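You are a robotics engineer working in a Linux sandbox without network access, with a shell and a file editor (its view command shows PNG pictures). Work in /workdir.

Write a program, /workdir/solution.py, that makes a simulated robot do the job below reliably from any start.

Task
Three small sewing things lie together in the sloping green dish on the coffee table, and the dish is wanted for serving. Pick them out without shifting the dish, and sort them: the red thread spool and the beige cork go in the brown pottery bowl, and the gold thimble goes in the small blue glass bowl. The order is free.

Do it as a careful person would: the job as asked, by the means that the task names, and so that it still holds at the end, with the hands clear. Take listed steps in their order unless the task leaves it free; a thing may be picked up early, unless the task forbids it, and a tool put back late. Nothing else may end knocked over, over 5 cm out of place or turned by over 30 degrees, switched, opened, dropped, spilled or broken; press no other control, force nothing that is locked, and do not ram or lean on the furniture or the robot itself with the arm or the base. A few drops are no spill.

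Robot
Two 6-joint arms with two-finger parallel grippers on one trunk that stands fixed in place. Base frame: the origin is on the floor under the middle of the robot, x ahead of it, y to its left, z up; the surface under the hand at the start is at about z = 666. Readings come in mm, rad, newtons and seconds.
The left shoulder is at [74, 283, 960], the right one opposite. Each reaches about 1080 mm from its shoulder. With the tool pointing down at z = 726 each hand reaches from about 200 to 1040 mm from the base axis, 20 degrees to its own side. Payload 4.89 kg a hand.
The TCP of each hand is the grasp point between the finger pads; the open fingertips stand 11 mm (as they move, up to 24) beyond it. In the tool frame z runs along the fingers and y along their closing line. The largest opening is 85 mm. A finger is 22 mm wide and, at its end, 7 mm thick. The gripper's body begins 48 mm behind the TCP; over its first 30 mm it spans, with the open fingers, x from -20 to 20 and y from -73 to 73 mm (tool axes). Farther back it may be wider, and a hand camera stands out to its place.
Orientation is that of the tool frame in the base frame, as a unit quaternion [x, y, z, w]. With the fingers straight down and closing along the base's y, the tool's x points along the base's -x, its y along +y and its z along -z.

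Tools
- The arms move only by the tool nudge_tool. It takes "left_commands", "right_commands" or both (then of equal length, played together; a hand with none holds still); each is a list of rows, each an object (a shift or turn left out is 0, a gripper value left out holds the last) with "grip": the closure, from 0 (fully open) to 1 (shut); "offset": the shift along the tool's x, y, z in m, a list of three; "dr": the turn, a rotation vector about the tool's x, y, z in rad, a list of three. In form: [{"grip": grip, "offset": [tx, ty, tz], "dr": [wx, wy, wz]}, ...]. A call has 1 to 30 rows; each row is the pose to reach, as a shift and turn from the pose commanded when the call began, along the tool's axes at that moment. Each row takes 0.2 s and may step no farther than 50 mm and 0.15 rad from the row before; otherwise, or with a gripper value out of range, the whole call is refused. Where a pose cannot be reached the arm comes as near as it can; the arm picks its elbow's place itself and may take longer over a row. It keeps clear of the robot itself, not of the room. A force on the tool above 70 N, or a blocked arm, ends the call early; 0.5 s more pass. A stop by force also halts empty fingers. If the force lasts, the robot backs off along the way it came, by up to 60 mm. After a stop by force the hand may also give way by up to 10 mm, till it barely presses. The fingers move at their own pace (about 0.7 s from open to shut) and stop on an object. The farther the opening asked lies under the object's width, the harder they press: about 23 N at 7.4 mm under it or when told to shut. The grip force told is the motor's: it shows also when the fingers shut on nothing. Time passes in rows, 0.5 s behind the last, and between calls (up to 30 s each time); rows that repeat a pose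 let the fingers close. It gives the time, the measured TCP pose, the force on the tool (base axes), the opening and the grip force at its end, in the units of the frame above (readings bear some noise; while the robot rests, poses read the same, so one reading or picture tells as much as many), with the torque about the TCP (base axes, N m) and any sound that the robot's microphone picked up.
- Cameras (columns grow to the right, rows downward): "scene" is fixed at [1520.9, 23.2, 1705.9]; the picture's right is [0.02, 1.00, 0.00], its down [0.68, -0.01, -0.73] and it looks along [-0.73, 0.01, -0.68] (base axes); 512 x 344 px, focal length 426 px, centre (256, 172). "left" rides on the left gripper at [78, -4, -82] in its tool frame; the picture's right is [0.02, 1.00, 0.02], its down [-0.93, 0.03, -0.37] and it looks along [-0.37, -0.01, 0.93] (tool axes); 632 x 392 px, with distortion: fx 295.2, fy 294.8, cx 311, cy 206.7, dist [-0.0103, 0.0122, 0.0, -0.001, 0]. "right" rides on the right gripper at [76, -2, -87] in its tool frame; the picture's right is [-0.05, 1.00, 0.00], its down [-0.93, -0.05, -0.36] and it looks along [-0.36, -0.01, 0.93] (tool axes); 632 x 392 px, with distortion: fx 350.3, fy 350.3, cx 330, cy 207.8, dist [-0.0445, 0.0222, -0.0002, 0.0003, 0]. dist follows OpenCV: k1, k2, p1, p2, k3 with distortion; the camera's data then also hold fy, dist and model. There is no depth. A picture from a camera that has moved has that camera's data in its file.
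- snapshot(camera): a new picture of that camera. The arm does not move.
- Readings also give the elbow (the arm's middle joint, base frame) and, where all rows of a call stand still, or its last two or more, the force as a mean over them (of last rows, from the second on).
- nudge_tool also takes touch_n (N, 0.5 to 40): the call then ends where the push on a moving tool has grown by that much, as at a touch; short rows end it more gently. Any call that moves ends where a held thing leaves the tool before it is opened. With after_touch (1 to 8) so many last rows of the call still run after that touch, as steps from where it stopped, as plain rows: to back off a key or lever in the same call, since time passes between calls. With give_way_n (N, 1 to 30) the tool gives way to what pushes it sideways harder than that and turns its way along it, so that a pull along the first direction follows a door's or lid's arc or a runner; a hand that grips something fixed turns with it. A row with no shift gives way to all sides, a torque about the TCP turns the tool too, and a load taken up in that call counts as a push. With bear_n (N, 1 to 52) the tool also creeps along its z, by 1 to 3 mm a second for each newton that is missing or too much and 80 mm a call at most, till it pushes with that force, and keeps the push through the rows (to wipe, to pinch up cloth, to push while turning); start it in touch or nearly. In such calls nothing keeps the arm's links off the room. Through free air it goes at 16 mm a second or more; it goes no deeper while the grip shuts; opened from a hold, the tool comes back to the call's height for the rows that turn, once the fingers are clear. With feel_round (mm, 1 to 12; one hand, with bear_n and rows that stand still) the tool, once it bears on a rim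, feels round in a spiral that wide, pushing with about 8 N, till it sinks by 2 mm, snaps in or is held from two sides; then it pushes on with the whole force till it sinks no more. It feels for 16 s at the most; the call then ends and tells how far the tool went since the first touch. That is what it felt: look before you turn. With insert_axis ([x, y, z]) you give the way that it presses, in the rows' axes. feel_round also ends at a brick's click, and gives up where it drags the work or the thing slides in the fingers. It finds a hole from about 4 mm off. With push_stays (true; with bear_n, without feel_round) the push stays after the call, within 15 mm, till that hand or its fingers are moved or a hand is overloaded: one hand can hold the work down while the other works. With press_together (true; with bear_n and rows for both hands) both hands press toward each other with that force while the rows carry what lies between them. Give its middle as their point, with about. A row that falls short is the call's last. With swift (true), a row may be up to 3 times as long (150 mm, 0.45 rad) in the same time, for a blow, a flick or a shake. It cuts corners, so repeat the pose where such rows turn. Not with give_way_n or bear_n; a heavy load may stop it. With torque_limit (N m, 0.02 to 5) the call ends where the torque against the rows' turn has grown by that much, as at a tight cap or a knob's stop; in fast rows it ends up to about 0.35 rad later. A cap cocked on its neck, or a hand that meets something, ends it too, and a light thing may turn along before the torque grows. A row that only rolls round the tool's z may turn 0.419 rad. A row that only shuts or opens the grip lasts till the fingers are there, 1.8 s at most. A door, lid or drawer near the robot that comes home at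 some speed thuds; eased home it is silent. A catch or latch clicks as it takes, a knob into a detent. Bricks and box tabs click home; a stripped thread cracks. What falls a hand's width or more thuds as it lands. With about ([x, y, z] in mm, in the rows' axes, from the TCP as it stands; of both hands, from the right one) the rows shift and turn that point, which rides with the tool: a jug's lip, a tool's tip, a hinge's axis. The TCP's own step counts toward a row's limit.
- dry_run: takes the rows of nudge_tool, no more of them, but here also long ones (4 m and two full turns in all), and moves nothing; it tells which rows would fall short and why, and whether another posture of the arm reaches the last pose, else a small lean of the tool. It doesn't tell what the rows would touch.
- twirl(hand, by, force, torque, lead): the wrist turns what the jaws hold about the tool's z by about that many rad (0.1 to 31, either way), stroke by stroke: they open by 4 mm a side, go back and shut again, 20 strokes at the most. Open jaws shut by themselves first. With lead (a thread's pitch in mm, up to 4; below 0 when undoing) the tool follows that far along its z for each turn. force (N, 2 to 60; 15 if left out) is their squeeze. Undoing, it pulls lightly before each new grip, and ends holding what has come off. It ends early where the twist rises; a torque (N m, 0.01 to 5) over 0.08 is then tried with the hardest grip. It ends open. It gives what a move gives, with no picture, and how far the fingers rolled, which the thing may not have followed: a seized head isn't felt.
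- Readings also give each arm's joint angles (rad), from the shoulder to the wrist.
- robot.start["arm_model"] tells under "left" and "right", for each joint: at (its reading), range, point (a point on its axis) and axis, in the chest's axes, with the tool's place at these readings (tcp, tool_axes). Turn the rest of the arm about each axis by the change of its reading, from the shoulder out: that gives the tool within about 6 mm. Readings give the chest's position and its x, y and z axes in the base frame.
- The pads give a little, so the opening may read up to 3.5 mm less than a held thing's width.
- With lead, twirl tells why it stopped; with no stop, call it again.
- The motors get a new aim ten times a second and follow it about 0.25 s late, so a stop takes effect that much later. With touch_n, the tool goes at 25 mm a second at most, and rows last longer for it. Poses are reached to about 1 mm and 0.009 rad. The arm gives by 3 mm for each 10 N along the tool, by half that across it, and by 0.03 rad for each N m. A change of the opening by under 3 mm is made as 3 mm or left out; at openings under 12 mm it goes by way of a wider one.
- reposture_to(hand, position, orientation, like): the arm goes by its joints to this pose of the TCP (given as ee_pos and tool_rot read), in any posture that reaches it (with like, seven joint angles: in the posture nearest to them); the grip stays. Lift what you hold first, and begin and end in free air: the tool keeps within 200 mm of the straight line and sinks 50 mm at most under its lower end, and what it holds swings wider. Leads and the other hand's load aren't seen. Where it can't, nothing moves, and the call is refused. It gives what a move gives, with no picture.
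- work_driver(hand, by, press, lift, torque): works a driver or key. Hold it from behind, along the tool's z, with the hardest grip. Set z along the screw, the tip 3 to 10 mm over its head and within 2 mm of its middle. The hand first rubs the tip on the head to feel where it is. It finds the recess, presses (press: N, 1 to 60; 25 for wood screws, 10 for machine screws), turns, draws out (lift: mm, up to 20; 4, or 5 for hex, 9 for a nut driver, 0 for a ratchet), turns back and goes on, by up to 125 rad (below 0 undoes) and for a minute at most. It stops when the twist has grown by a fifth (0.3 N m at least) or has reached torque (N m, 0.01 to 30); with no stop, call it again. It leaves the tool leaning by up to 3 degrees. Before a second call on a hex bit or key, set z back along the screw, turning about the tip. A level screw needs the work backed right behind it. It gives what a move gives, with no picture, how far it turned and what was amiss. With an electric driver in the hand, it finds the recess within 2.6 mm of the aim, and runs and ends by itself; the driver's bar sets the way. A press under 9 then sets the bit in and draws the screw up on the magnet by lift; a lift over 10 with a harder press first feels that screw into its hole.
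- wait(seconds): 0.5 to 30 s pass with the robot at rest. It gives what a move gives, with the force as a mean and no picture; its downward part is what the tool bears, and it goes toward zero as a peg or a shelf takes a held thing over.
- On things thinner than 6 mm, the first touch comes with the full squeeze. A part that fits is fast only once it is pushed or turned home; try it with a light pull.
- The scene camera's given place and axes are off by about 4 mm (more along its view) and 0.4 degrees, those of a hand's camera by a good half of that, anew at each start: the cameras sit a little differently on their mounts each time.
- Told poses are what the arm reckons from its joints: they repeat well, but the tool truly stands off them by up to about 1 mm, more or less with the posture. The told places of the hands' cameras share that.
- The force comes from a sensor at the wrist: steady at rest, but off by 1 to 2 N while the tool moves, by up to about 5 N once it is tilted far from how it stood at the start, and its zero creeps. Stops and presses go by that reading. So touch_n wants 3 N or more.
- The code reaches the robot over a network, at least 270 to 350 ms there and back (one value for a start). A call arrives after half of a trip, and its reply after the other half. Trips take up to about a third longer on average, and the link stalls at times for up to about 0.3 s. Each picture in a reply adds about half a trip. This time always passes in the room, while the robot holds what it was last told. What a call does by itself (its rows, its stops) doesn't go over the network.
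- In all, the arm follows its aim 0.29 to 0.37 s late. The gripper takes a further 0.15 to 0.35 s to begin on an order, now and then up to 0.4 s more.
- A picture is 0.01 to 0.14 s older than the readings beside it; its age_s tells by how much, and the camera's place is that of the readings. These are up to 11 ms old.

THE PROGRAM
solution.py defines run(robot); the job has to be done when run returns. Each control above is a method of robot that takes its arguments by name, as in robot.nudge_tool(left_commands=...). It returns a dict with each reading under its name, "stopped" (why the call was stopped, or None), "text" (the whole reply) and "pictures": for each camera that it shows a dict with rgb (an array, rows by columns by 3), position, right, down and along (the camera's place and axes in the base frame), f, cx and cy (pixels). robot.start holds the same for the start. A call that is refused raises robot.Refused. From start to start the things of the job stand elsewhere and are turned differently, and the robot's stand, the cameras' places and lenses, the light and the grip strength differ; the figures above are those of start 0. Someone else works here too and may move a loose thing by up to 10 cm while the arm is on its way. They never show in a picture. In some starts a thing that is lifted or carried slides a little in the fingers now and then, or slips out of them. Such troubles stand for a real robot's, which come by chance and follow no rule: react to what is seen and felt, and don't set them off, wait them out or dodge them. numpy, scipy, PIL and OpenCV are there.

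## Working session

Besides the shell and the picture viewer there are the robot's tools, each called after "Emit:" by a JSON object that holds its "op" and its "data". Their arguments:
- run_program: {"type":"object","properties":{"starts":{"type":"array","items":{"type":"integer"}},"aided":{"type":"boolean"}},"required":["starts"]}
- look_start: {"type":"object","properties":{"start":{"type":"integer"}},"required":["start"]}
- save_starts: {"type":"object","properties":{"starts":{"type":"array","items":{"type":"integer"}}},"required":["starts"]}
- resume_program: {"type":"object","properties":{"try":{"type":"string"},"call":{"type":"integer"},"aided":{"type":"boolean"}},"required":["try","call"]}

Start 0 reads:
time_s: 0.0
left_ee_pos: [456.4, 326.8, 997.9]
left_tool_rot: [0.0, 1.0, 0.0, 0.0]
left_wrist_force: [0.0, 0.0, 0.0]
left_torque: [0.0, 0.0, 0.0]
left_opening: 85.2
left_grasp_force: 0.1
left_joint angles: [-0.105, -0.197, 0.0, 2.124, 1.927, 1.571, -0.105]
left_elbow: [-22.0, 404.0, 1376.8]
right_ee_pos: [548.6, -115.3, 978.7]
right_tool_rot: [0.0, 1.0, 0.0, 0.0]
right_wrist_force: [0.0, 0.0, 0.0]
right_torque: [0.0, 0.0, 0.0]
right_opening: 85.2
right_grasp_force: 0.0
right_joint angles: [0.323, 0.234, 0.0, 1.737, 1.97, 1.571, 0.323]
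right_elbow: [151.1, -381.8, 1373.0]
chest position: [-0.3, -0.2, 959.9]
chest axes: [[1.0, -0.0004, 0.0], [0.0004, 1.0, 0.0], [0.0, 0.0, 1.0]]
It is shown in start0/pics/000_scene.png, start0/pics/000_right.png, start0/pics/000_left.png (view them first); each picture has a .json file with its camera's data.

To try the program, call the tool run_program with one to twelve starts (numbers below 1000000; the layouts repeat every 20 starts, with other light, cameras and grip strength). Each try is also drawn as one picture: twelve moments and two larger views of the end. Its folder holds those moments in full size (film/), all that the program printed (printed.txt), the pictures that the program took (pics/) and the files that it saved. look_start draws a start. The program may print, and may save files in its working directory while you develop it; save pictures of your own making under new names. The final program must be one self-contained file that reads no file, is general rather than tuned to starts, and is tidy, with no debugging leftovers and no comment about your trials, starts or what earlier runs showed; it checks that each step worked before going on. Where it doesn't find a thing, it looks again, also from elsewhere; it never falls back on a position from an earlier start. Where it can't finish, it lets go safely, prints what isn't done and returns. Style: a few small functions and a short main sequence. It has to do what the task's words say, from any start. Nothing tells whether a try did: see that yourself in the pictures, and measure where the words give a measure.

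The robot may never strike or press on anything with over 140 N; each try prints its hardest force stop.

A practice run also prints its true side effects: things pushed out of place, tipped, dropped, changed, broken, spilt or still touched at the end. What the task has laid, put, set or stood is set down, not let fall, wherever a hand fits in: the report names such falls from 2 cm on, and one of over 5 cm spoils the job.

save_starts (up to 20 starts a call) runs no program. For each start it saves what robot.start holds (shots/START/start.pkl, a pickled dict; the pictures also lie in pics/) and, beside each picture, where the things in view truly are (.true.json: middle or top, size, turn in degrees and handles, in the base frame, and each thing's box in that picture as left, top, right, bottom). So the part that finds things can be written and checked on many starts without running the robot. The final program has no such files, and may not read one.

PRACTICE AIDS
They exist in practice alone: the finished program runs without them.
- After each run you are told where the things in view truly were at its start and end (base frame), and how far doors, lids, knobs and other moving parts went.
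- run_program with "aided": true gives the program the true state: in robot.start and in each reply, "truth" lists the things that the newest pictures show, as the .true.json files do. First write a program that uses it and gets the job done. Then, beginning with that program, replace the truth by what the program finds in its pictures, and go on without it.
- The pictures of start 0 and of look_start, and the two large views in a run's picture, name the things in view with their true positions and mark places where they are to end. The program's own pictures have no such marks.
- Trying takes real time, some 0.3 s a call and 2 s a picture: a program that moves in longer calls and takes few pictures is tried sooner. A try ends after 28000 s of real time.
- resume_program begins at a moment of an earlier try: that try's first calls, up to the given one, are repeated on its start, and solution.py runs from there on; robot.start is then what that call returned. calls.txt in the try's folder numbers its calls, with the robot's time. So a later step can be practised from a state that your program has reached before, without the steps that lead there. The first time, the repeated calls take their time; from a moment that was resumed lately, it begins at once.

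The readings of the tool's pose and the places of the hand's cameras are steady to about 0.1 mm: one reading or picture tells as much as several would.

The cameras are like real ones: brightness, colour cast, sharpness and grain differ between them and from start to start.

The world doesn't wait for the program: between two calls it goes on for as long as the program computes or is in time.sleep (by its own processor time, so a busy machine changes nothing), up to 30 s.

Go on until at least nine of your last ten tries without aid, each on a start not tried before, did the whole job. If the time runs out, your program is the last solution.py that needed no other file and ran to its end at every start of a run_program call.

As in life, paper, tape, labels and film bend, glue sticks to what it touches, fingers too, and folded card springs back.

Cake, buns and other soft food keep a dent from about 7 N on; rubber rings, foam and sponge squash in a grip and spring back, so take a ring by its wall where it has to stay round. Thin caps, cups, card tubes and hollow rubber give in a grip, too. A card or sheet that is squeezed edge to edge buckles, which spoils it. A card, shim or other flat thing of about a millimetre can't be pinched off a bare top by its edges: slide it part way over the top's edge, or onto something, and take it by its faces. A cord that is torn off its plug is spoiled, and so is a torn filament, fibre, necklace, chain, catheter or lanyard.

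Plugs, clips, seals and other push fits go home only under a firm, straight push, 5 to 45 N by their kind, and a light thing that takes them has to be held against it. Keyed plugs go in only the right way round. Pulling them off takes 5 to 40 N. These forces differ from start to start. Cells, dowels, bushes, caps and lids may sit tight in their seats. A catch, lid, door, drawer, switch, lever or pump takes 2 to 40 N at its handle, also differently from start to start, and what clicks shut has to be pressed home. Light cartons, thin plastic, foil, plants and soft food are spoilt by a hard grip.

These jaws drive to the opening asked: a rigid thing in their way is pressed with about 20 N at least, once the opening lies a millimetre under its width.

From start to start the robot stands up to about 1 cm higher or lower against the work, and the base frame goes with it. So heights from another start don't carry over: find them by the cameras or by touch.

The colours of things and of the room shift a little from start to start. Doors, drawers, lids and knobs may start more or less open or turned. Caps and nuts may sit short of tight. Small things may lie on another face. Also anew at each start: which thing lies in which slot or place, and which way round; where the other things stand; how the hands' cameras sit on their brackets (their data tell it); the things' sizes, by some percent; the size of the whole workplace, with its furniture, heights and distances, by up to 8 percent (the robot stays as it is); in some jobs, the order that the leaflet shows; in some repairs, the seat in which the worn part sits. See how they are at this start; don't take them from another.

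```bash
cd /workdir; ls -laR . | head -50; cat start0/pics/*.json; nproc; python3 -c "import cv2,scipy,numpy;print(cv2.__version__,scipy.__version__,numpy.__version__)"; pip list 2>/dev/null
```

```text
.:
total 16
drwxr-xr-x  4 agent agent 4096 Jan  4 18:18 .
drwxr-xr-x 22 root  root  4096 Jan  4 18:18 ..
drwxr-xr-x  2 agent agent 4096 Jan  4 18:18 pics
drwxr-xr-x  3 agent agent 4096 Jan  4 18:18 start0

./pics:
total 8
drwxr-xr-x 2 agent agent 4096 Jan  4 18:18 .
drwxr-xr-x 4 agent agent 4096 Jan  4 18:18 ..

./start0:
total 12
drwxr-xr-x 3 agent agent 4096 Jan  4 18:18 .
drwxr-xr-x 4 agent agent 4096 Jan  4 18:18 ..
drwxr-xr-x 2 agent agent 4096 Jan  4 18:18 pics

./start0/pics:
total 1016
drwxr-xr-x 2 agent agent   4096 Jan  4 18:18 .
drwxr-xr-x 3 agent agent   4096 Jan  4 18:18 ..
-rw-r--r-- 1 agent agent    273 Jan  1  1970 000_left.json
-rw-r--r-- 1 agent agent 333765 Jan  1  1970 000_left.png
-rw-r--r-- 1 agent agent    276 Jan  1  1970 000_right.json
-rw-r--r-- 1 agent agent 346284 Jan  1  1970 000_right.png
-rw-r--r-- 1 agent agent    195 Jan  1  1970 000_scene.json
-rw-r--r-- 1 agent agent 334370 Jan  1  1970 000_scene.png
{"position": [379.5, 323.7, 1080.4], "right": [-0.0239, 0.9996, -0.0168], "down": [0.9276, 0.0285, 0.3723], "along": [0.3727, -0.0067, -0.9279], "f": 295.2, "cx": 311.0, "cy": 206.7, "fy": 294.8, "dist": [-0.0103, 0.0122, 0.0, -0.001, 0], "model": "radial", "age_s": 0.046}{"position": [473.1, -118.2, 1065.2], "right": [0.0476, 0.9989, 0.0017], "down": [0.9315, -0.045, 0.3609], "along": [0.3605, -0.0155, -0.9326], "f": 350.3, "cx": 330.0, "cy": 207.8, "fy": 350.3, "dist": [-0.0445, 0.0222, -0.0002, 0.0003, 0], "model": "radial", "age_s": 0.024}{"position": [1520.9, 23.2, 1705.9], "right": [0.0192, 0.9998, 0.0], "down": [0.6804, -0.0131, -0.7327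], "along": [-0.7326, 0.0141, -0.6806], "f": 426.1, "cx": 256.0, "cy": 172.0, "age_s": 0.079}2
4.12.0 1.16.1 2.3.5
```

View /workdir/start0/pics/000_scene.png

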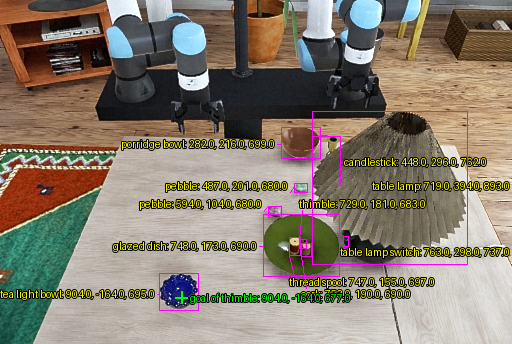

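View /workdir/start0/pics/000_right.png

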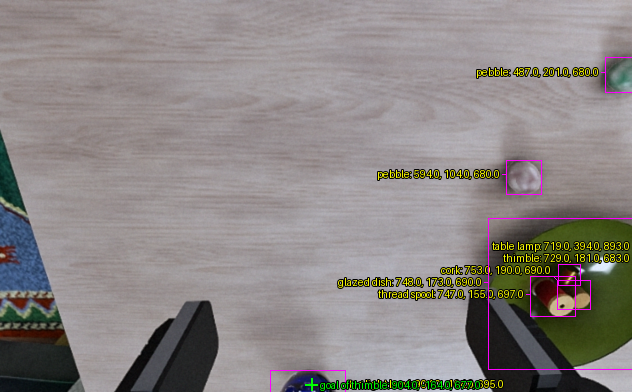

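View /workdir/start0/pics/000_left.png

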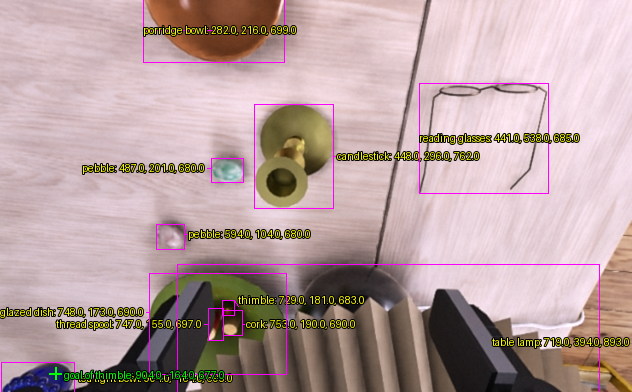

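Emit:
{"op": "save_starts", "data": {"starts": [0,1,2,3,4,5,6,7,8,9,10,11,12,13,14,15,16,17,18,19]}}

```text
shots/0: start.pkl, pics/000_scene.true.json, pics/000_right.true.json, pics/000_left.true.json
shots/1: start.pkl, pics/000_scene.true.json, pics/000_right.true.json, pics/000_left.true.json
shots/2: start.pkl, pics/000_scene.true.json, pics/000_right.true.json, pics/000_left.true.json
shots/3: start.pkl, pics/000_scene.true.json, pics/000_right.true.json, pics/000_left.true.json
shots/4: start.pkl, pics/000_scene.true.json, pics/000_right.true.json, pics/000_left.true.json
shots/5: start.pkl, pics/000_scene.true.json, pics/000_right.true.json, pics/000_left.true.json
shots/6: start.pkl, pics/000_scene.true.json, pics/000_right.true.json, pics/000_left.true.json
shots/7: start.pkl, pics/000_scene.true.json, pics/000_right.true.json, pics/000_left.true.json
shots/8: start.pkl, pics/000_scene.true.json, pics/000_right.true.json, pics/000_left.true.json
shots/9: start.pkl, pics/000_scene.true.json, pics/000_right.true.json, pics/000_left.true.json
shots/10: start.pkl, pics/000_scene.true.json, pics/000_right.true.json, pics/000_left.true.json
shots/11: start.pkl, pics/000_scene.true.json, pics/000_right.true.json, pics/000_left.true.json
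shots/12: start.pkl, pics/000_scene.true.json, pics/000_right.true.json, pics/000_left.true.json
shots/13: start.pkl, pics/000_scene.true.json, pics/000_right.true.json, pics/000_left.true.json
shots/14: start.pkl, pics/000_scene.true.json, pics/000_right.true.json, pics/000_left.true.json
shots/15: start.pkl, pics/000_scene.true.json, pics/000_right.true.json, pics/000_left.true.json
shots/16: start.pkl, pics/000_scene.true.json, pics/000_right.true.json, pics/000_left.true.json
shots/17: start.pkl, pics/000_scene.true.json, pics/000_right.true.json, pics/000_left.true.json
shots/18: start.pkl, pics/000_scene.true.json, pics/000_right.true.json, pics/000_left.true.json
shots/19: start.pkl, pics/000_scene.true.json, pics/000_right.true.json, pics/000_left.true.json
```

```bash
cd /workdir; ls shots/0 shots/0/pics; cat shots/0/pics/000_scene.true.json; echo; python3 -c "
import pickle
d=pickle.load(open('shots/0/start.pkl','rb'))
for k,v in d.items():
    if k!='pictures': print(k,repr(v))
for k,v in d['pictures'].items(): print(k,{a:(b if a!='rgb' else b.shape) for a,b in v.items()})
"
python3 -c "
from PIL import Image
import pickle
for j in range(0,20,6):
    W=Image.new('RGB',(768*2,516*3))
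    for i in range(j,min(j+6,20)):
        d=pickle.load(open(f'shots/{i}/start.pkl','rb'))
        W.paste(Image.fromarray(d['pictures']['scene']['rgb']).resize((768,516),Image.BICUBIC),((i-j)%2*768,(i-j)//2*516))
    W.save(f'/tmp/m{j}.png')
"
```

```text
shots/0:
pics
start.pkl

shots/0/pics:
000_left.json
000_left.png
000_left.true.json
000_right.json
000_right.png
000_right.true.json
000_scene.json
000_scene.png
000_scene.true.json
{"time_s": 0.0, "things": [{"name": "thread spool", "centre": [747.0, 155.0, 697.0], "size": [30.0, 30.0, 45.0], "yaw": 174.0, "tilt": 0, "foot_top_z": [675.0, 719.0], "box": [289, 237, 300, 255]}, {"name": "porridge bowl", "centre": [282.0, 216.0, 699.0], "size": [144.0, 144.0, 66.0], "yaw": 104.0, "tilt": 0, "foot_top_z": [666.0, 732.0], "box": [281, 127, 320, 158]}, {"name": "cork", "centre": [753.0, 190.0, 690.0], "size": [28.0, 28.0, 30.0], "yaw": 176.0, "tilt": 0, "foot_top_z": [675.0, 704.0], "box": [301, 243, 311, 256]}, {"name": "thimble", "centre": [729.0, 181.0, 683.0], "size": [20.0, 20.0, 24.0], "yaw": 58.0, "tilt": 96, "foot_top_z": [670.0, 696.0], "box": [299, 239, 306, 248]}, {"name": "tea light bowl", "centre": [904.0, -164.0, 695.0], "size": [93.0, 88.0, 58.0], "yaw": -62.0, "tilt": 0, "foot_top_z": [666.0, 724.0], "box": [159, 273, 198, 310]}, {"name": "candlestick", "centre": [448.0, 296.0, 762.0], "size": [100.0, 100.0, 191.0], "yaw": 172.0, "tilt": 0, "foot_top_z": [666.0, 857.0], "box": [312, 136, 340, 185]}, {"name": "pebble", "centre": [487.0, 201.0, 680.0], "size": [41.0, 31.0, 28.0], "yaw": -92.0, "tilt": 0, "foot_top_z": [666.0, 694.0], "box": [294, 183, 307, 192]}, {"name": "table lamp", "centre": [719.0, 394.0, 893.0], "size": [389.0, 370.0, 454.0], "yaw": 176.0, "tilt": 0, "foot_top_z": [666.0, 1120.0], "box":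 [312, 111, 467, 264]}, {"name": "pebble", "centre": [594.0, 104.0, 680.0], "size": [41.0, 31.0, 28.0], "yaw": -137.0, "tilt": 0, "foot_top_z": [666.0, 694.0], "box": [268, 206, 281, 217]}, {"name": "reading glasses", "centre": [441.0, 538.0, 685.0], "size": [139.0, 145.0, 37.0], "yaw": -86.0, "tilt": 0, "foot_top_z": [666.0, 704.0]}, {"name": "table lamp switch", "centre": [763.0, 298.0, 737.0], "handles": [[765.0, 293.0, 737.0]], "moves": "turns", "axis": [-0.91, -0.41, 0.0], "pivot": [761.0, 302.0, 738.0], "now": -0.0, "shut_open": [0.0, 20.0], "box": [343, 236, 348, 246]}, {"name": "glazed dish", "centre": [748.0, 173.0, 690.0], "size": [223.0, 212.0, 49.0], "yaw": 176.0, "tilt": 0, "foot_top_z": [666.0, 715.0], "box": [263, 214, 339, 276]}]}
stopped None
text 'time_s: 0.0\nleft_ee_pos: [456.4, 326.8, 997.9]\nleft_tool_rot: [0.0, 1.0, 0.0, 0.0]\nleft_wrist_force: [0.0, 0.0, 0.0]\nleft_torque: [0.0, 0.0, 0.0]\nleft_opening: 85.2\nleft_grasp_force: 0.1\nleft_joint angles: [-0.105, -0.197, 0.0, 2.124, 1.927, 1.571, -0.105]\nleft_elbow: [-22.0, 404.0, 1376.8]\nright_ee_pos: [548.6, -115.3, 978.7]\nright_tool_rot: [0.0, 1.0, 0.0, 0.0]\nright_wrist_force: [0.0, 0.0, 0.0]\nright_torque: [0.0, 0.0, 0.0]\nright_opening: 85.2\nright_grasp_force: 0.0\nright_joint angles: [0.323, 0.234, 0.0, 1.737, 1.97, 1.571, 0.323]\nright_elbow: [151.1, -381.8, 1373.0]\nchest position: [-0.3, -0.2, 959.9]\nchest axes: [[1.0, -0.0004, 0.0], [0.0004, 1.0, 0.0], [0.0, 0.0, 1.0]]'
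time_s 0.0
left_ee_pos [456.4, 326.8, 997.9]
left_tool_rot [0.0, 1.0, 0.0, 0.0]
left_wrist_force [0.0, 0.0, 0.0]
left_torque [0.0, 0.0, 0.0]
left_opening 85.2
left_grasp_force 0.1
left_joint angles [-0.105, -0.197, 0.0, 2.124, 1.927, 1.571, -0.105]
left_elbow [-22.0, 404.0, 1376.8]
right_ee_pos [548.6, -115.3, 978.7]
right_tool_rot [0.0, 1.0, 0.0, 0.0]
right_wrist_force [0.0, 0.0, 0.0]
right_torque [0.0, 0.0, 0.0]
right_opening 85.2
right_grasp_force 0.0
right_joint angles [0.323, 0.234, 0.0, 1.737, 1.97, 1.571, 0.323]
right_elbow [151.1, -381.8, 1373.0]
chest position [-0.3, -0.2, 959.9]
chest axes [[1.0, -0.0004, 0.0], [0.0004, 1.0, 0.0], [0.0, 0.0, 1.0]]
arm_model {'left': {'at': [-0.10489, -0.19687, 0.0, 2.12389, 1.92684, 1.57097, -0.10472], 'range': [[-2.96706, 2.96706], [-1.65806, 1.95477], [0.0, 0.0], [0.03491, 2.86234], [-1.15192, 4.76475], [-2.96706, 2.96706], [-3.05433, 3.05433]], 'point': [[60.0, 420.0, 0.0], [74.4, 282.8, 0.0], [74.4, 282.8, 0.0], [-21.9, 404.3, 416.8], [343.5, 442.8, 280.1], [356.8, 316.5, 280.1], [456.2, 327.0, 180.1]], 'axis': [[0.0, 0.0, -1.0], [-0.1047, 0.9945, 0.0], [0.0, 0.0, 0.0], [-0.1047, 0.9945, 0.0], [0.1047, -0.9945, 0.0], [0.9945, 0.1047, -0.0002], [0.0002, -0.0002, 1.0]], 'slides': [False, False, False, False, False, False, False], 'tcp': [456.1, 327.0, 38.0], 'tool_axes': [[-1.0, -0.0002, 0.0002], [-0.0002, 1.0, 0.0002], [-0.0002, 0.0002, -1.0]]}, 'right': {'at': [0.32289, 0.23475, 0.0, 1.73608, 1.97117, 1.57027, 0.32289], 'range': [[-2.96706, 2.96706], [-1.65806, 1.95477], [0.0, 0.0], [0.03491, 2.86234], [-1.15192, 4.76475], [-2.96706, 2.96706], [-3.05433, 3.05433]], 'point': [[60.0, -420.0, 0.0], [16.2, -289.1, 0.0], [16.2, -289.1, 0.0], [151.5, -382.0, 413.3], [493.9, -267.4, 260.7], [453.6, -147.0, 260.7], [548.5, -115.2,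 160.8]], 'axis': [[0.0, 0.0, 1.0], [-0.3174, 0.9483, 0.0], [0.0, 0.0, 0.0], [-0.3174, 0.9483, 0.0], [0.3174, -0.9483, 0.0], [-0.9483, -0.3174, -0.0005], [0.0003, 0.0007, -1.0]], 'slides': [False, False, False, False, False, False, False], 'tcp': [548.5, -115.1, 18.7], 'tool_axes': [[-1.0, -0.0001, -0.0003], [-0.0001, 1.0, 0.0007], [0.0003, 0.0007, -1.0]]}}
scene {'position': array([1520.9,   23.2, 1705.9]), 'right': array([0.0192, 0.9998, 0.    ]), 'down': array([ 0.6804, -0.0131, -0.7327]), 'along': array([-0.7326,  0.0141, -0.6806]), 'f': 426.1, 'cx': 256.0, 'cy': 172.0, 'age_s': 0.079, 'rgb': (344, 512, 3)}
right {'position': array([ 473.1, -118.2, 1065.2]), 'right': array([0.0476, 0.9989, 0.0017]), 'down': array([ 0.9315, -0.045 ,  0.3609]), 'along': array([ 0.3605, -0.0155, -0.9326]), 'f': 350.3, 'cx': 330.0, 'cy': 207.8, 'fy': 350.3, 'dist': array([-0.0445,  0.0222, -0.0002,  0.0003,  0.    ]), 'model': 'radial', 'age_s': 0.024, 'rgb': (392, 632, 3)}
left {'position': array([ 379.5,  323.7, 1080.4]), 'right': array([-0.0239,  0.9996, -0.0168]), 'down': array([0.9276, 0.0285, 0.3723]), 'along': array([ 0.3727, -0.0067, -0.9279]), 'f': 295.2, 'cx': 311.0, 'cy': 206.7, 'fy': 294.8, 'dist': array([-0.0103,  0.0122,  0.    , -0.001 ,  0.    ]), 'model': 'radial', 'age_s': 0.046, 'rgb': (392, 632, 3)}
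```

View /tmp/m0.png

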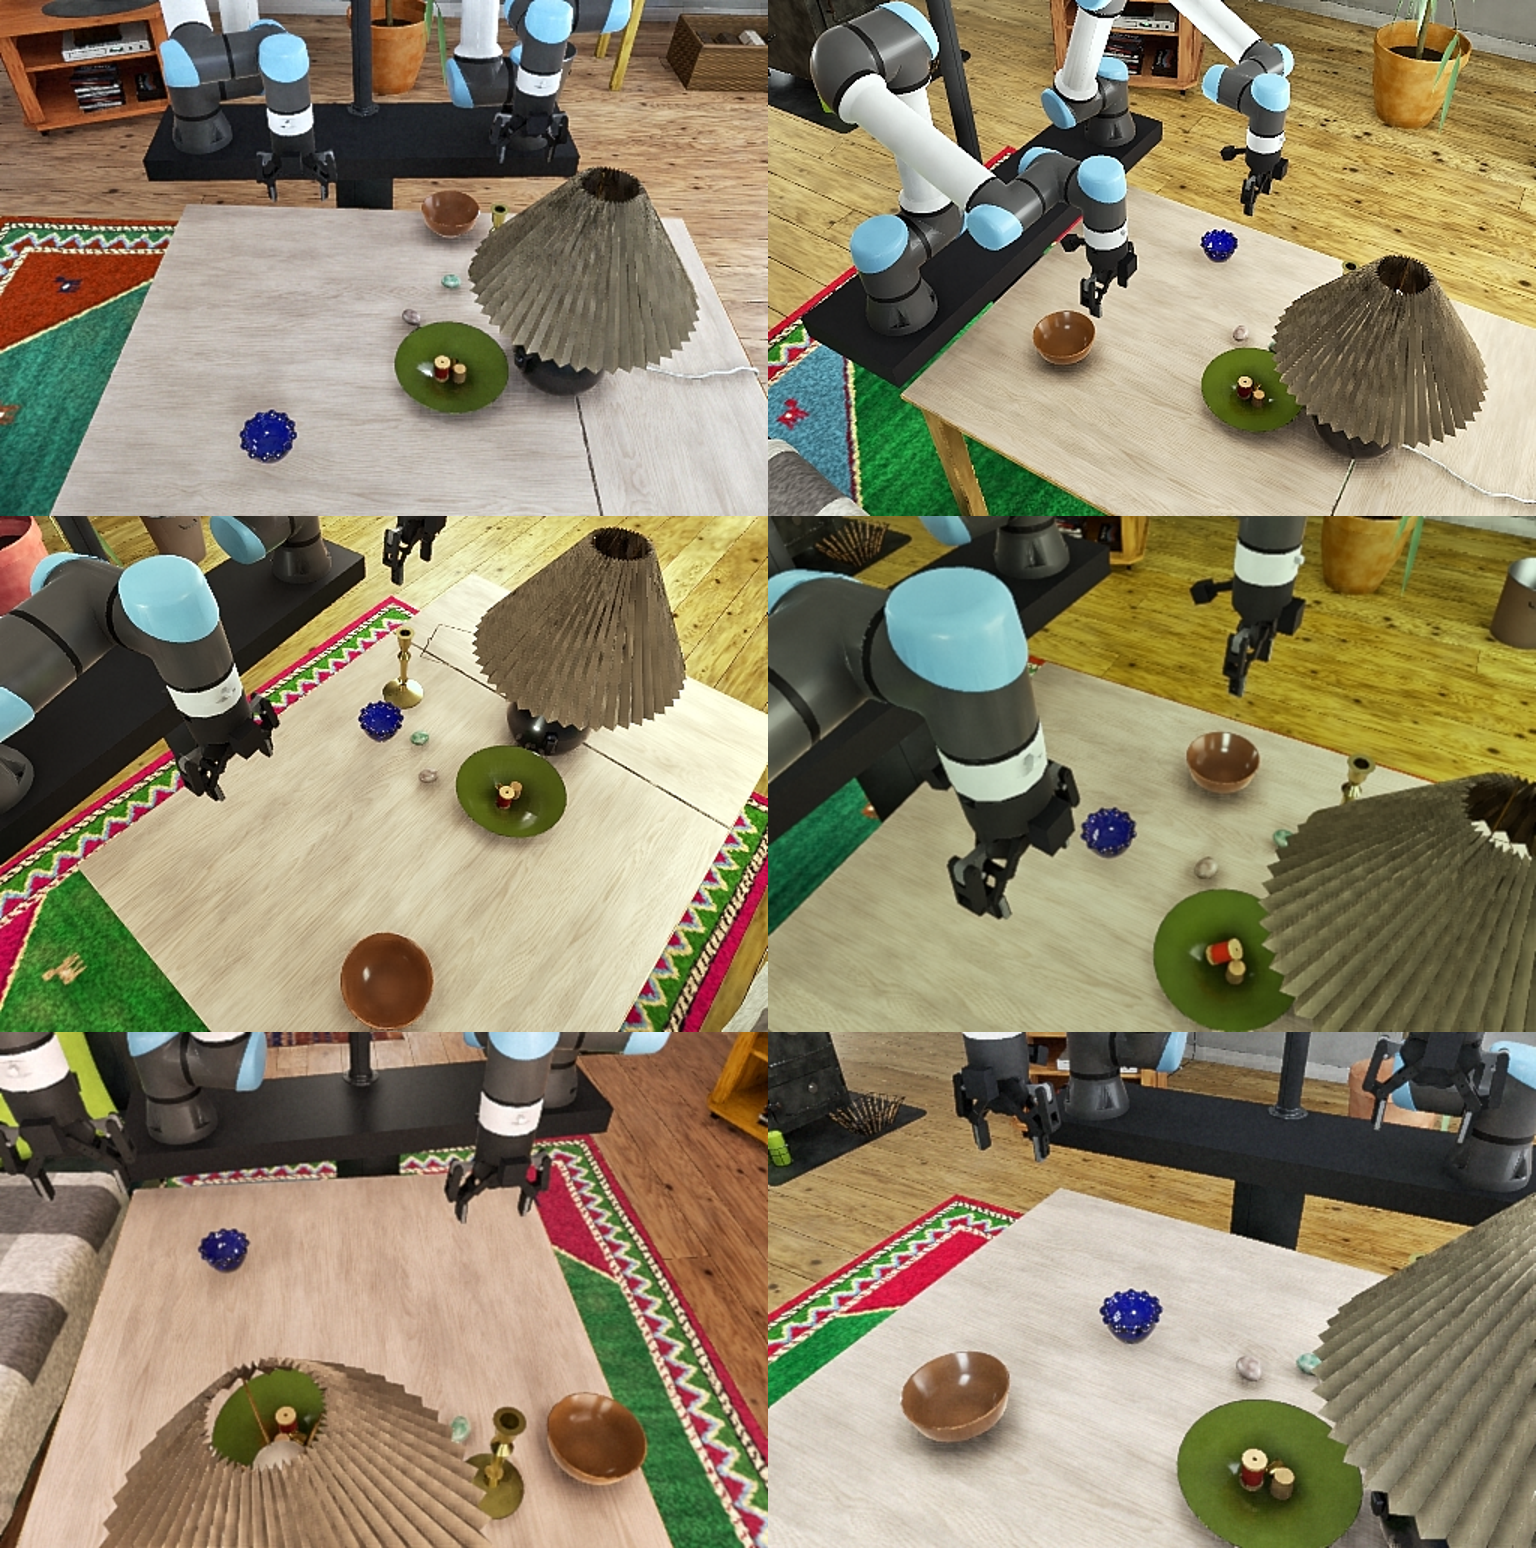

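View /tmp/m6.png

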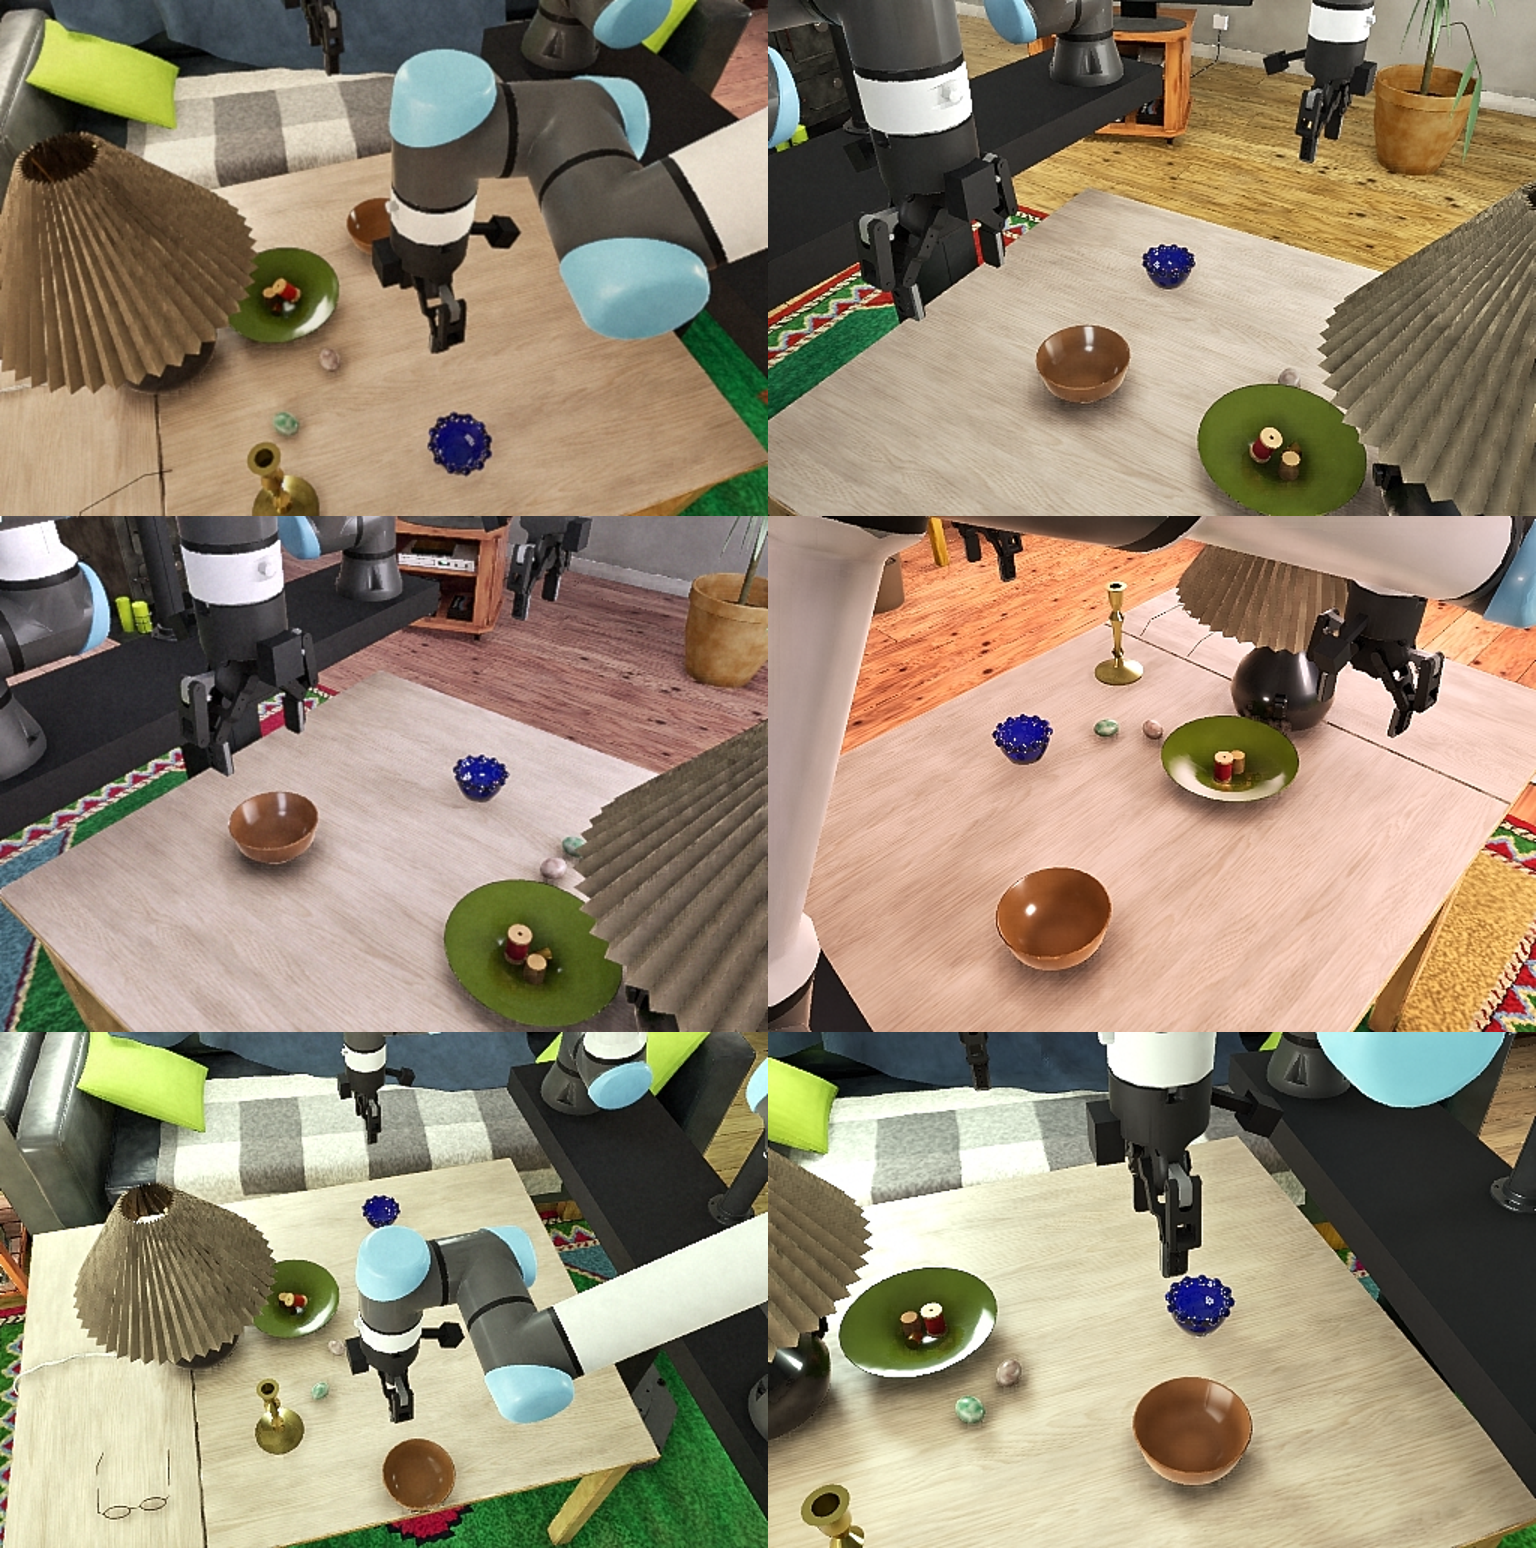

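View /tmp/m12.png

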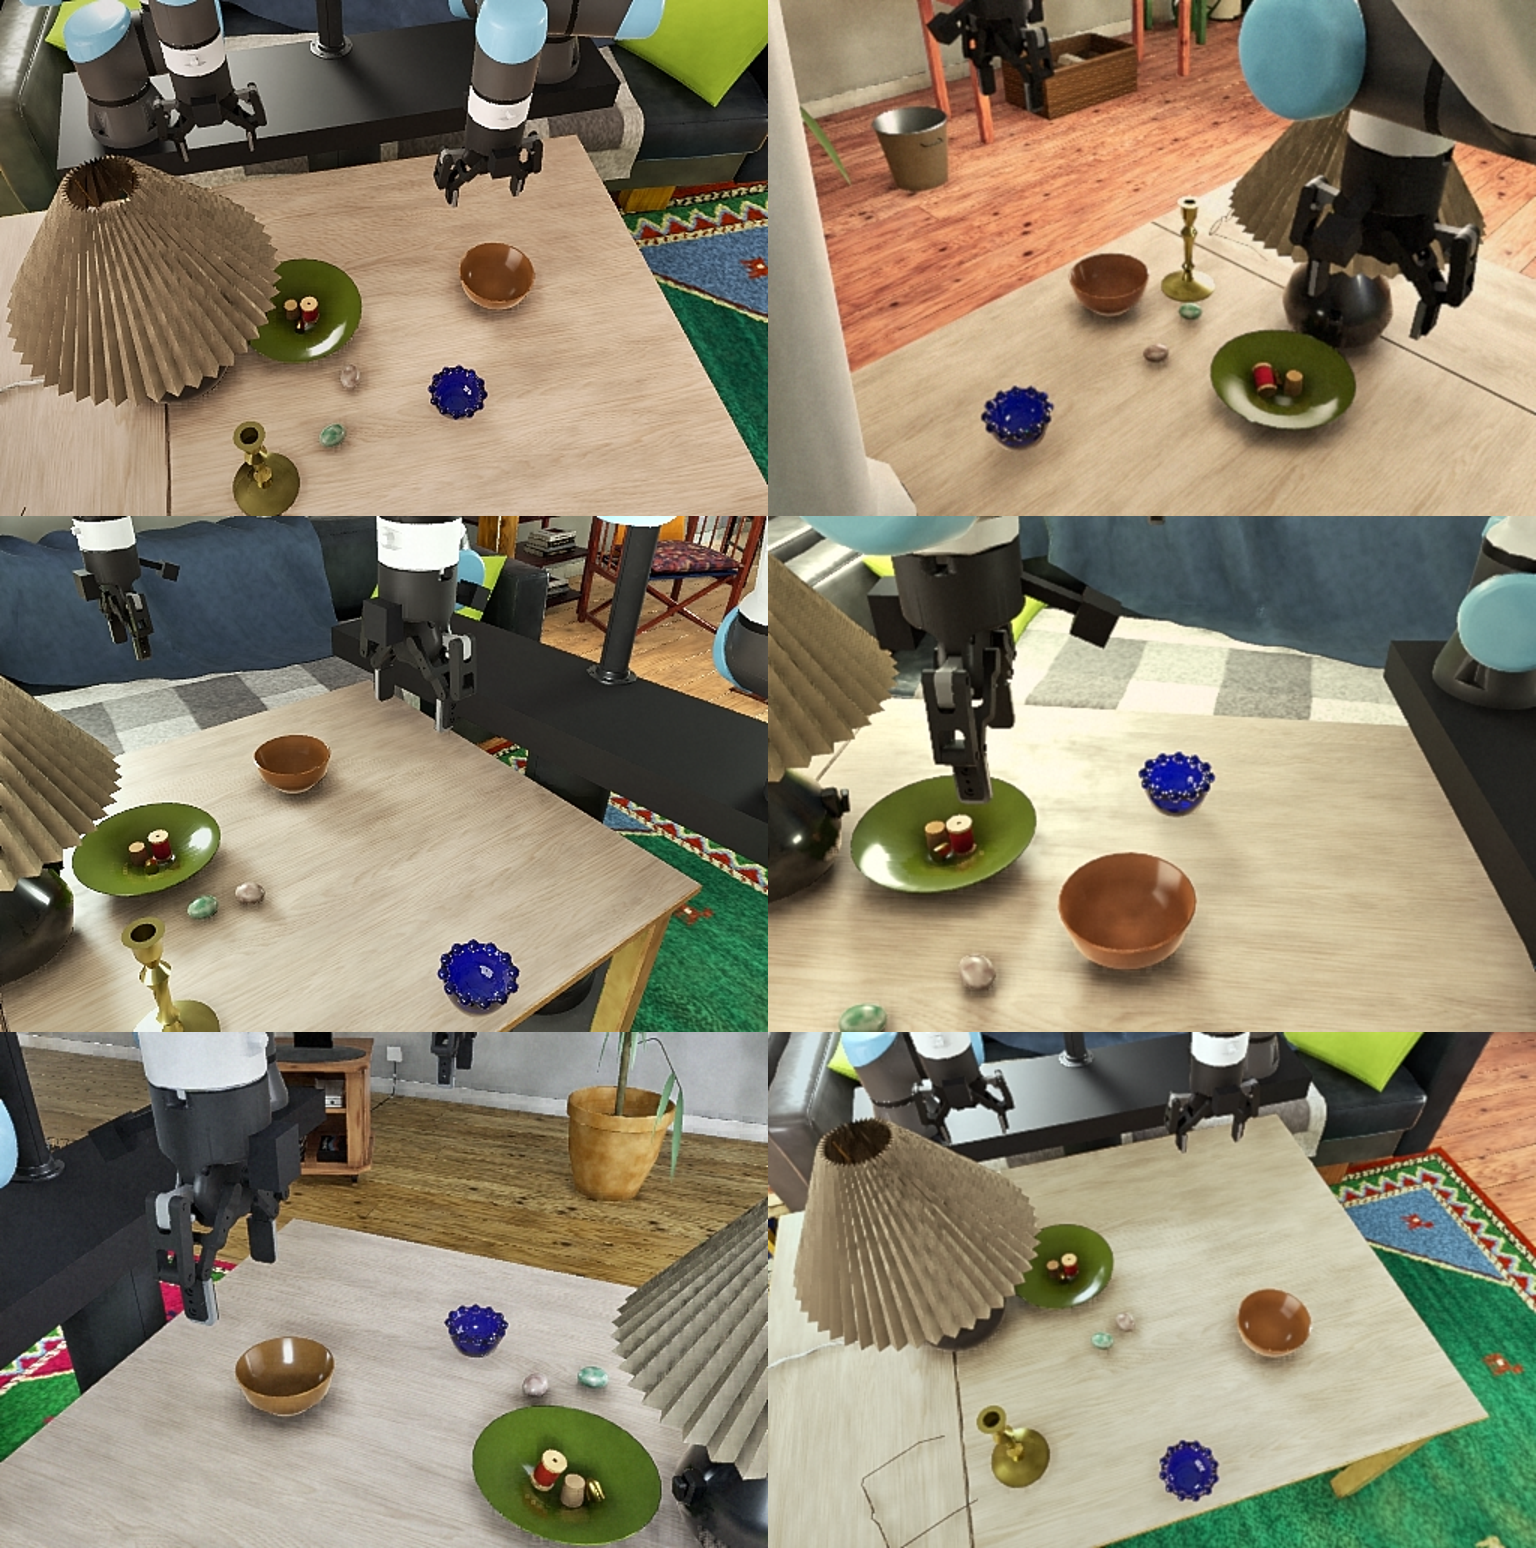

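```bash
cd /workdir; cat > tr.py <<'E'
import json,pickle
def truth(i):
    out={}
    for c in ('scene','left','right'):
        for t in json.load(open(f'shots/{i}/pics/000_{c}.true.json'))['things']:
            out[(t['name'],tuple(t.get('centre',[])))]=t
    return list(out.values())
def start(i): return pickle.load(open(f'shots/{i}/start.pkl','rb'))
E
python3 -c "
from tr import *
f=lambda v:','.join(str(int(x)) for x in v)
for i in range(20):
    d=start(i);T=truth(i)
    print('==',i,'L',f(d['left_ee_pos']),'R',f(d['right_ee_pos']),'cam',f(d['pictures']['scene']['position']),[(p['f'],p['rgb'].shape[:2]) for p in d['pictures'].values()])
    print('  ',' | '.join(t['name'].split()[-1 if 'bowl' not in t['name'] else 0]+' '+f(t['centre'])+' s'+f(t['size'])+(' t%d'%t['tilt'] if t['tilt'] else '') for t in sorted(T,key=lambda t:t['name']) if 'size' in t and t['name'] not in('pebble','reading glasses')))
"
```

```text
== 0 L 456,326,997 R 548,-115,978 cam 1520,23,1705 [(426.1, (344, 512)), (350.3, (392, 632)), (295.2, (392, 632))]
   candlestick 448,296,762 s100,100,191 | cork 753,190,690 s28,28,30 | dish 748,173,690 s223,212,49 | porridge 282,216,699 s144,144,66 | lamp 719,394,893 s389,370,454 | tea 904,-164,695 s93,88,58 | thimble 729,181,683 s20,20,24 t96 | spool 747,155,697 s30,30,45
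== 1 L 647,148,962 R 544,-303,994 cam 1097,-1061,1957 [(472.6, (344, 512)), (273.1, (392, 632)), (340.1, (392, 632))]
   candlestick 883,159,765 s99,99,191 | cork 818,-157,693 s28,28,30 | dish 800,-152,694 s223,212,49 | porridge 371,-248,702 s143,143,65 | tea 529,222,698 s92,87,58 | thimble 800,-134,686 s19,19,25 t96 | spool 782,-153,700 s30,30,45
== 2 L 472,301,1011 R 526,-191,977 cam 917,-394,1533 [(326.2, (344, 512)), (339.4, (392, 632)), (285.1, (392, 632))]
   candlestick 453,318,747 s99,99,186 | cork 808,212,678 s28,28,30 | porridge 816,-249,688 s145,145,66 | lamp 783,416,880 s387,368,452 | tea 486,184,684 s93,89,59 | thimble 787,202,671 s19,19,24 t96 | spool 802,178,685 s30,30,44
== 3 L 633,207,877 R 587,-221,902 cam 842,-421,1373 [(379.4, (344, 512)), (295.0, (392, 632)), (337.0, (392, 632))]
   candlestick 818,220,689 s98,98,168 | cork 778,-90,627 s25,25,27 | dish 761,-82,628 s202,192,44 | porridge 601,232,635 s128,128,59 | lamp 954,-29,811 s352,335,411 | tea 512,4,631 s82,78,52 | thimble 759,-63,620 s17,17,21 t96 | spool 754,-77,637 s27,27,40 t50
== 4 L 639,95,953 R 611,-450,1049 cam 1267,-178,1504 [(389.2, (344, 512)), (293.5, (392, 632)), (310.0, (392, 632))]
   candlestick 929,42,763 s101,101,191 | cork 821,-256,691 s28,28,30 | porridge 906,203,700 s143,143,65 | tea 390,-344,696 s92,88,58 | thimble 812,-235,691 s21,21,25 t65 | spool 788,-247,698 s30,30,45
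== 5 L 528,274,1054 R 658,-225,990 cam 1291,259,1347 [(406.9, (344, 512)), (316.0, (392, 632)), (337.8, (392, 632))]
   candlestick 527,328,771 s102,102,197 | cork 819,228,695 s28,28,30 | porridge 878,-211,705 s144,144,66 | lamp 795,429,900 s390,371,455 | tea 627,-68,701 s92,88,58 | thimble 800,213,690 s22,22,22 t97 | spool 821,190,703 s30,30,45
== 6 L 591,137,882 R 570,-323,945 cam 758,473,1401 [(379.6, (344, 512)), (291.2, (392, 632)), (311.8, (392, 632))]
   candlestick 801,200,694 s90,90,183 | cork 743,-143,623 s25,25,27 | dish 727,-134,624 s201,191,44 | porridge 517,-214,631 s128,128,59 | lamp 924,-102,806 s350,332,408 | tea 555,211,628 s82,78,52 | thimble 737,-119,617 s18,18,22 t96 | spool 716,-138,633 s27,27,40 t35
== 7 L 640,223,868 R 518,-337,920 cam 920,-627,1259 [(438.3, (344, 512)), (353.9, (392, 632)), (268.6, (392, 632))]
   candlestick 845,168,681 s88,88,167 | cork 777,-118,618 s25,25,26 | dish 760,-110,619 s198,189,43 | porridge 482,-135,626 s127,127,58 | tea 451,128,623 s81,77,51 | thimble 769,-96,613 s19,19,22 t96 | spool 743,-114,628 s26,26,40 t18
== 8 L 570,182,964 R 526,-308,961 cam 920,-616,1284 [(401.2, (344, 512)), (292.0, (392, 632)), (289.1, (392, 632))]
   candlestick 898,211,726 s99,99,186 | cork 793,-153,656 s27,27,29 | dish 778,-138,657 s215,205,47 | porridge 375,-187,664 s133,133,61 | tea 550,117,660 s86,82,54 | thimble 789,-127,650 s19,19,23 t96 | spool 761,-139,663 s29,29,43
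== 9 L 593,203,977 R 726,-340,942 cam 138,-646,1371 [(449.3, (344, 512)), (354.2, (392, 632)), (329.9, (392, 632))]
   candlestick 869,261,746 s97,97,184 | cork 812,-107,677 s27,27,29 | dish 795,-105,678 s220,209,48 | porridge 397,-182,686 s140,140,64 | lamp 1004,-40,878 s383,365,447 | tea 577,155,682 s90,85,57 | thimble 797,-90,671 s20,20,23 t96 | spool 778,-108,684 s29,29,44
== 10 L 697,271,943 R 570,-355,871 cam 824,693,1765 [(442.0, (344, 512)), (277.6, (392, 632)), (343.9, (392, 632))]
   candlestick 867,138,687 s92,92,171 | cork 807,-143,622 s25,25,27 | dish 790,-134,623 s200,190,44 | porridge 648,302,630 s127,127,58 | tea 548,-317,627 s81,78,51 | thimble 795,-122,616 s17,17,23 t95 | spool 783,-129,632 s27,27,40 t46
== 11 L 521,207,1021 R 641,-243,977 cam 654,657,1387 [(469.3, (344, 512)), (307.3, (392, 632)), (290.9, (392, 632))]
   cork 800,-107,667 s27,27,29 | dish 785,-94,668 s218,207,47 | porridge 473,193,677 s143,143,65 | tea 395,-15,673 s92,87,58 | thimble 797,-82,662 s21,21,24 t96 | spool 767,-97,674 s29,29,44
== 12 L 549,112,979 R 406,-244,1013 cam 1197,-184,1725 [(472.6, (344, 512)), (332.1, (392, 632)), (338.0, (392, 632))]
   cork 470,-183,665 s27,27,29 | dish 484,-169,666 s219,208,48 | porridge 498,186,673 s135,135,62 | lamp 520,-384,864 s381,362,444 | tea 706,52,669 s87,83,55 | thimble 503,-173,658 s19,19,21 t96 | spool 484,-152,672 s29,29,44
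== 13 L 593,200,962 R 533,-330,921 cam 48,-508,1280 [(472.6, (344, 512)), (310.7, (392, 632)), (321.0, (392, 632))]
   candlestick 832,91,664 s91,91,163 | cork 725,-179,603 s24,24,26 | dish 709,-169,604 s196,186,43 | porridge 713,157,612 s129,129,59 | tea 426,42,608 s83,79,52 | thimble 721,-154,597 s18,18,22 t96 | spool 700,-148,607 s26,26,39 t77
== 14 L 548,115,999 R 648,-419,929 cam 965,544,1303 [(420.2, (344, 512)), (285.8, (392, 632)), (340.1, (392, 632))]
   candlestick 858,53,731 s102,102,180 | cork 762,-264,664 s27,27,29 | dish 749,-249,665 s217,206,47 | porridge 451,-296,673 s139,139,64 | lamp 964,-228,862 s378,360,441 | tea 556,247,669 s90,85,56 | thimble 757,-232,658 s21,21,23 t97 | spool 732,-249,671 s29,29,43
== 15 L 644,51,997 R 528,-490,1018 cam 526,467,1273 [(472.6, (344, 512)), (284.9, (392, 632)), (278.6, (392, 632))]
   candlestick 905,128,760 s101,101,191 | cork 801,-206,688 s28,28,30 | dish 785,-198,689 s223,212,49 | porridge 555,-61,698 s146,146,67 | tea 499,-296,694 s94,89,59 | thimble 790,-185,682 s20,20,24 t96 | spool 767,-197,696 s30,30,45
== 16 L 550,105,988 R 515,-397,958 cam 775,-791,1232 [(472.6, (344, 512)), (285.8, (392, 632)), (356.5, (392, 632))]
   cork 787,-209,634 s25,25,27 | porridge 415,-160,641 s126,126,58 | tea 621,25,638 s81,77,51 | thimble 807,-205,639 s19,19,22 t28 | spool 758,-200,643 s27,27,41 t16
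== 17 L 548,115,1007 R 403,-249,999 cam 1154,-157,1551 [(337.2, (344, 512)), (320.5, (392, 632)), (264.2, (392, 632))]
   cork 482,-183,683 s28,28,30 | dish 490,-166,684 s222,211,48 | porridge 752,197,692 s141,141,65 | lamp 534,-382,886 s387,369,452 | tea 968,-46,688 s91,86,57 | thimble 505,-169,677 s22,22,25 t96 | spool 489,-148,690 s30,30,44
== 18 L 519,210,1033 R 428,-203,1026 cam 1587,42,1624 [(472.6, (344, 512)), (284.9, (392, 632)), (321.4, (392, 632))]
   cork 507,-136,677 s27,27,30 | dish 513,-119,678 s222,211,48 | porridge 633,127,687 s145,145,66 | lamp 558,-335,880 s387,368,451 | tea 952,51,684 s93,89,59 | thimble 527,-122,677 s21,21,25 t68 | spool 512,-101,685 s30,30,44
== 19 L 644,148,923 R 548,-304,899 cam 726,687,1234 [(380.6, (344, 512)), (319.0, (392, 632)), (271.2, (392, 632))]
   candlestick 852,137,700 s95,95,173 | cork 758,-157,635 s25,25,27 | dish 742,-147,636 s205,195,45 | porridge 469,-229,644 s133,133,61 | tea 590,281,641 s86,82,54 | thimble 751,-134,629 s19,19,23 t96 | spool 730,-133,642 s27,27,41 t66
```

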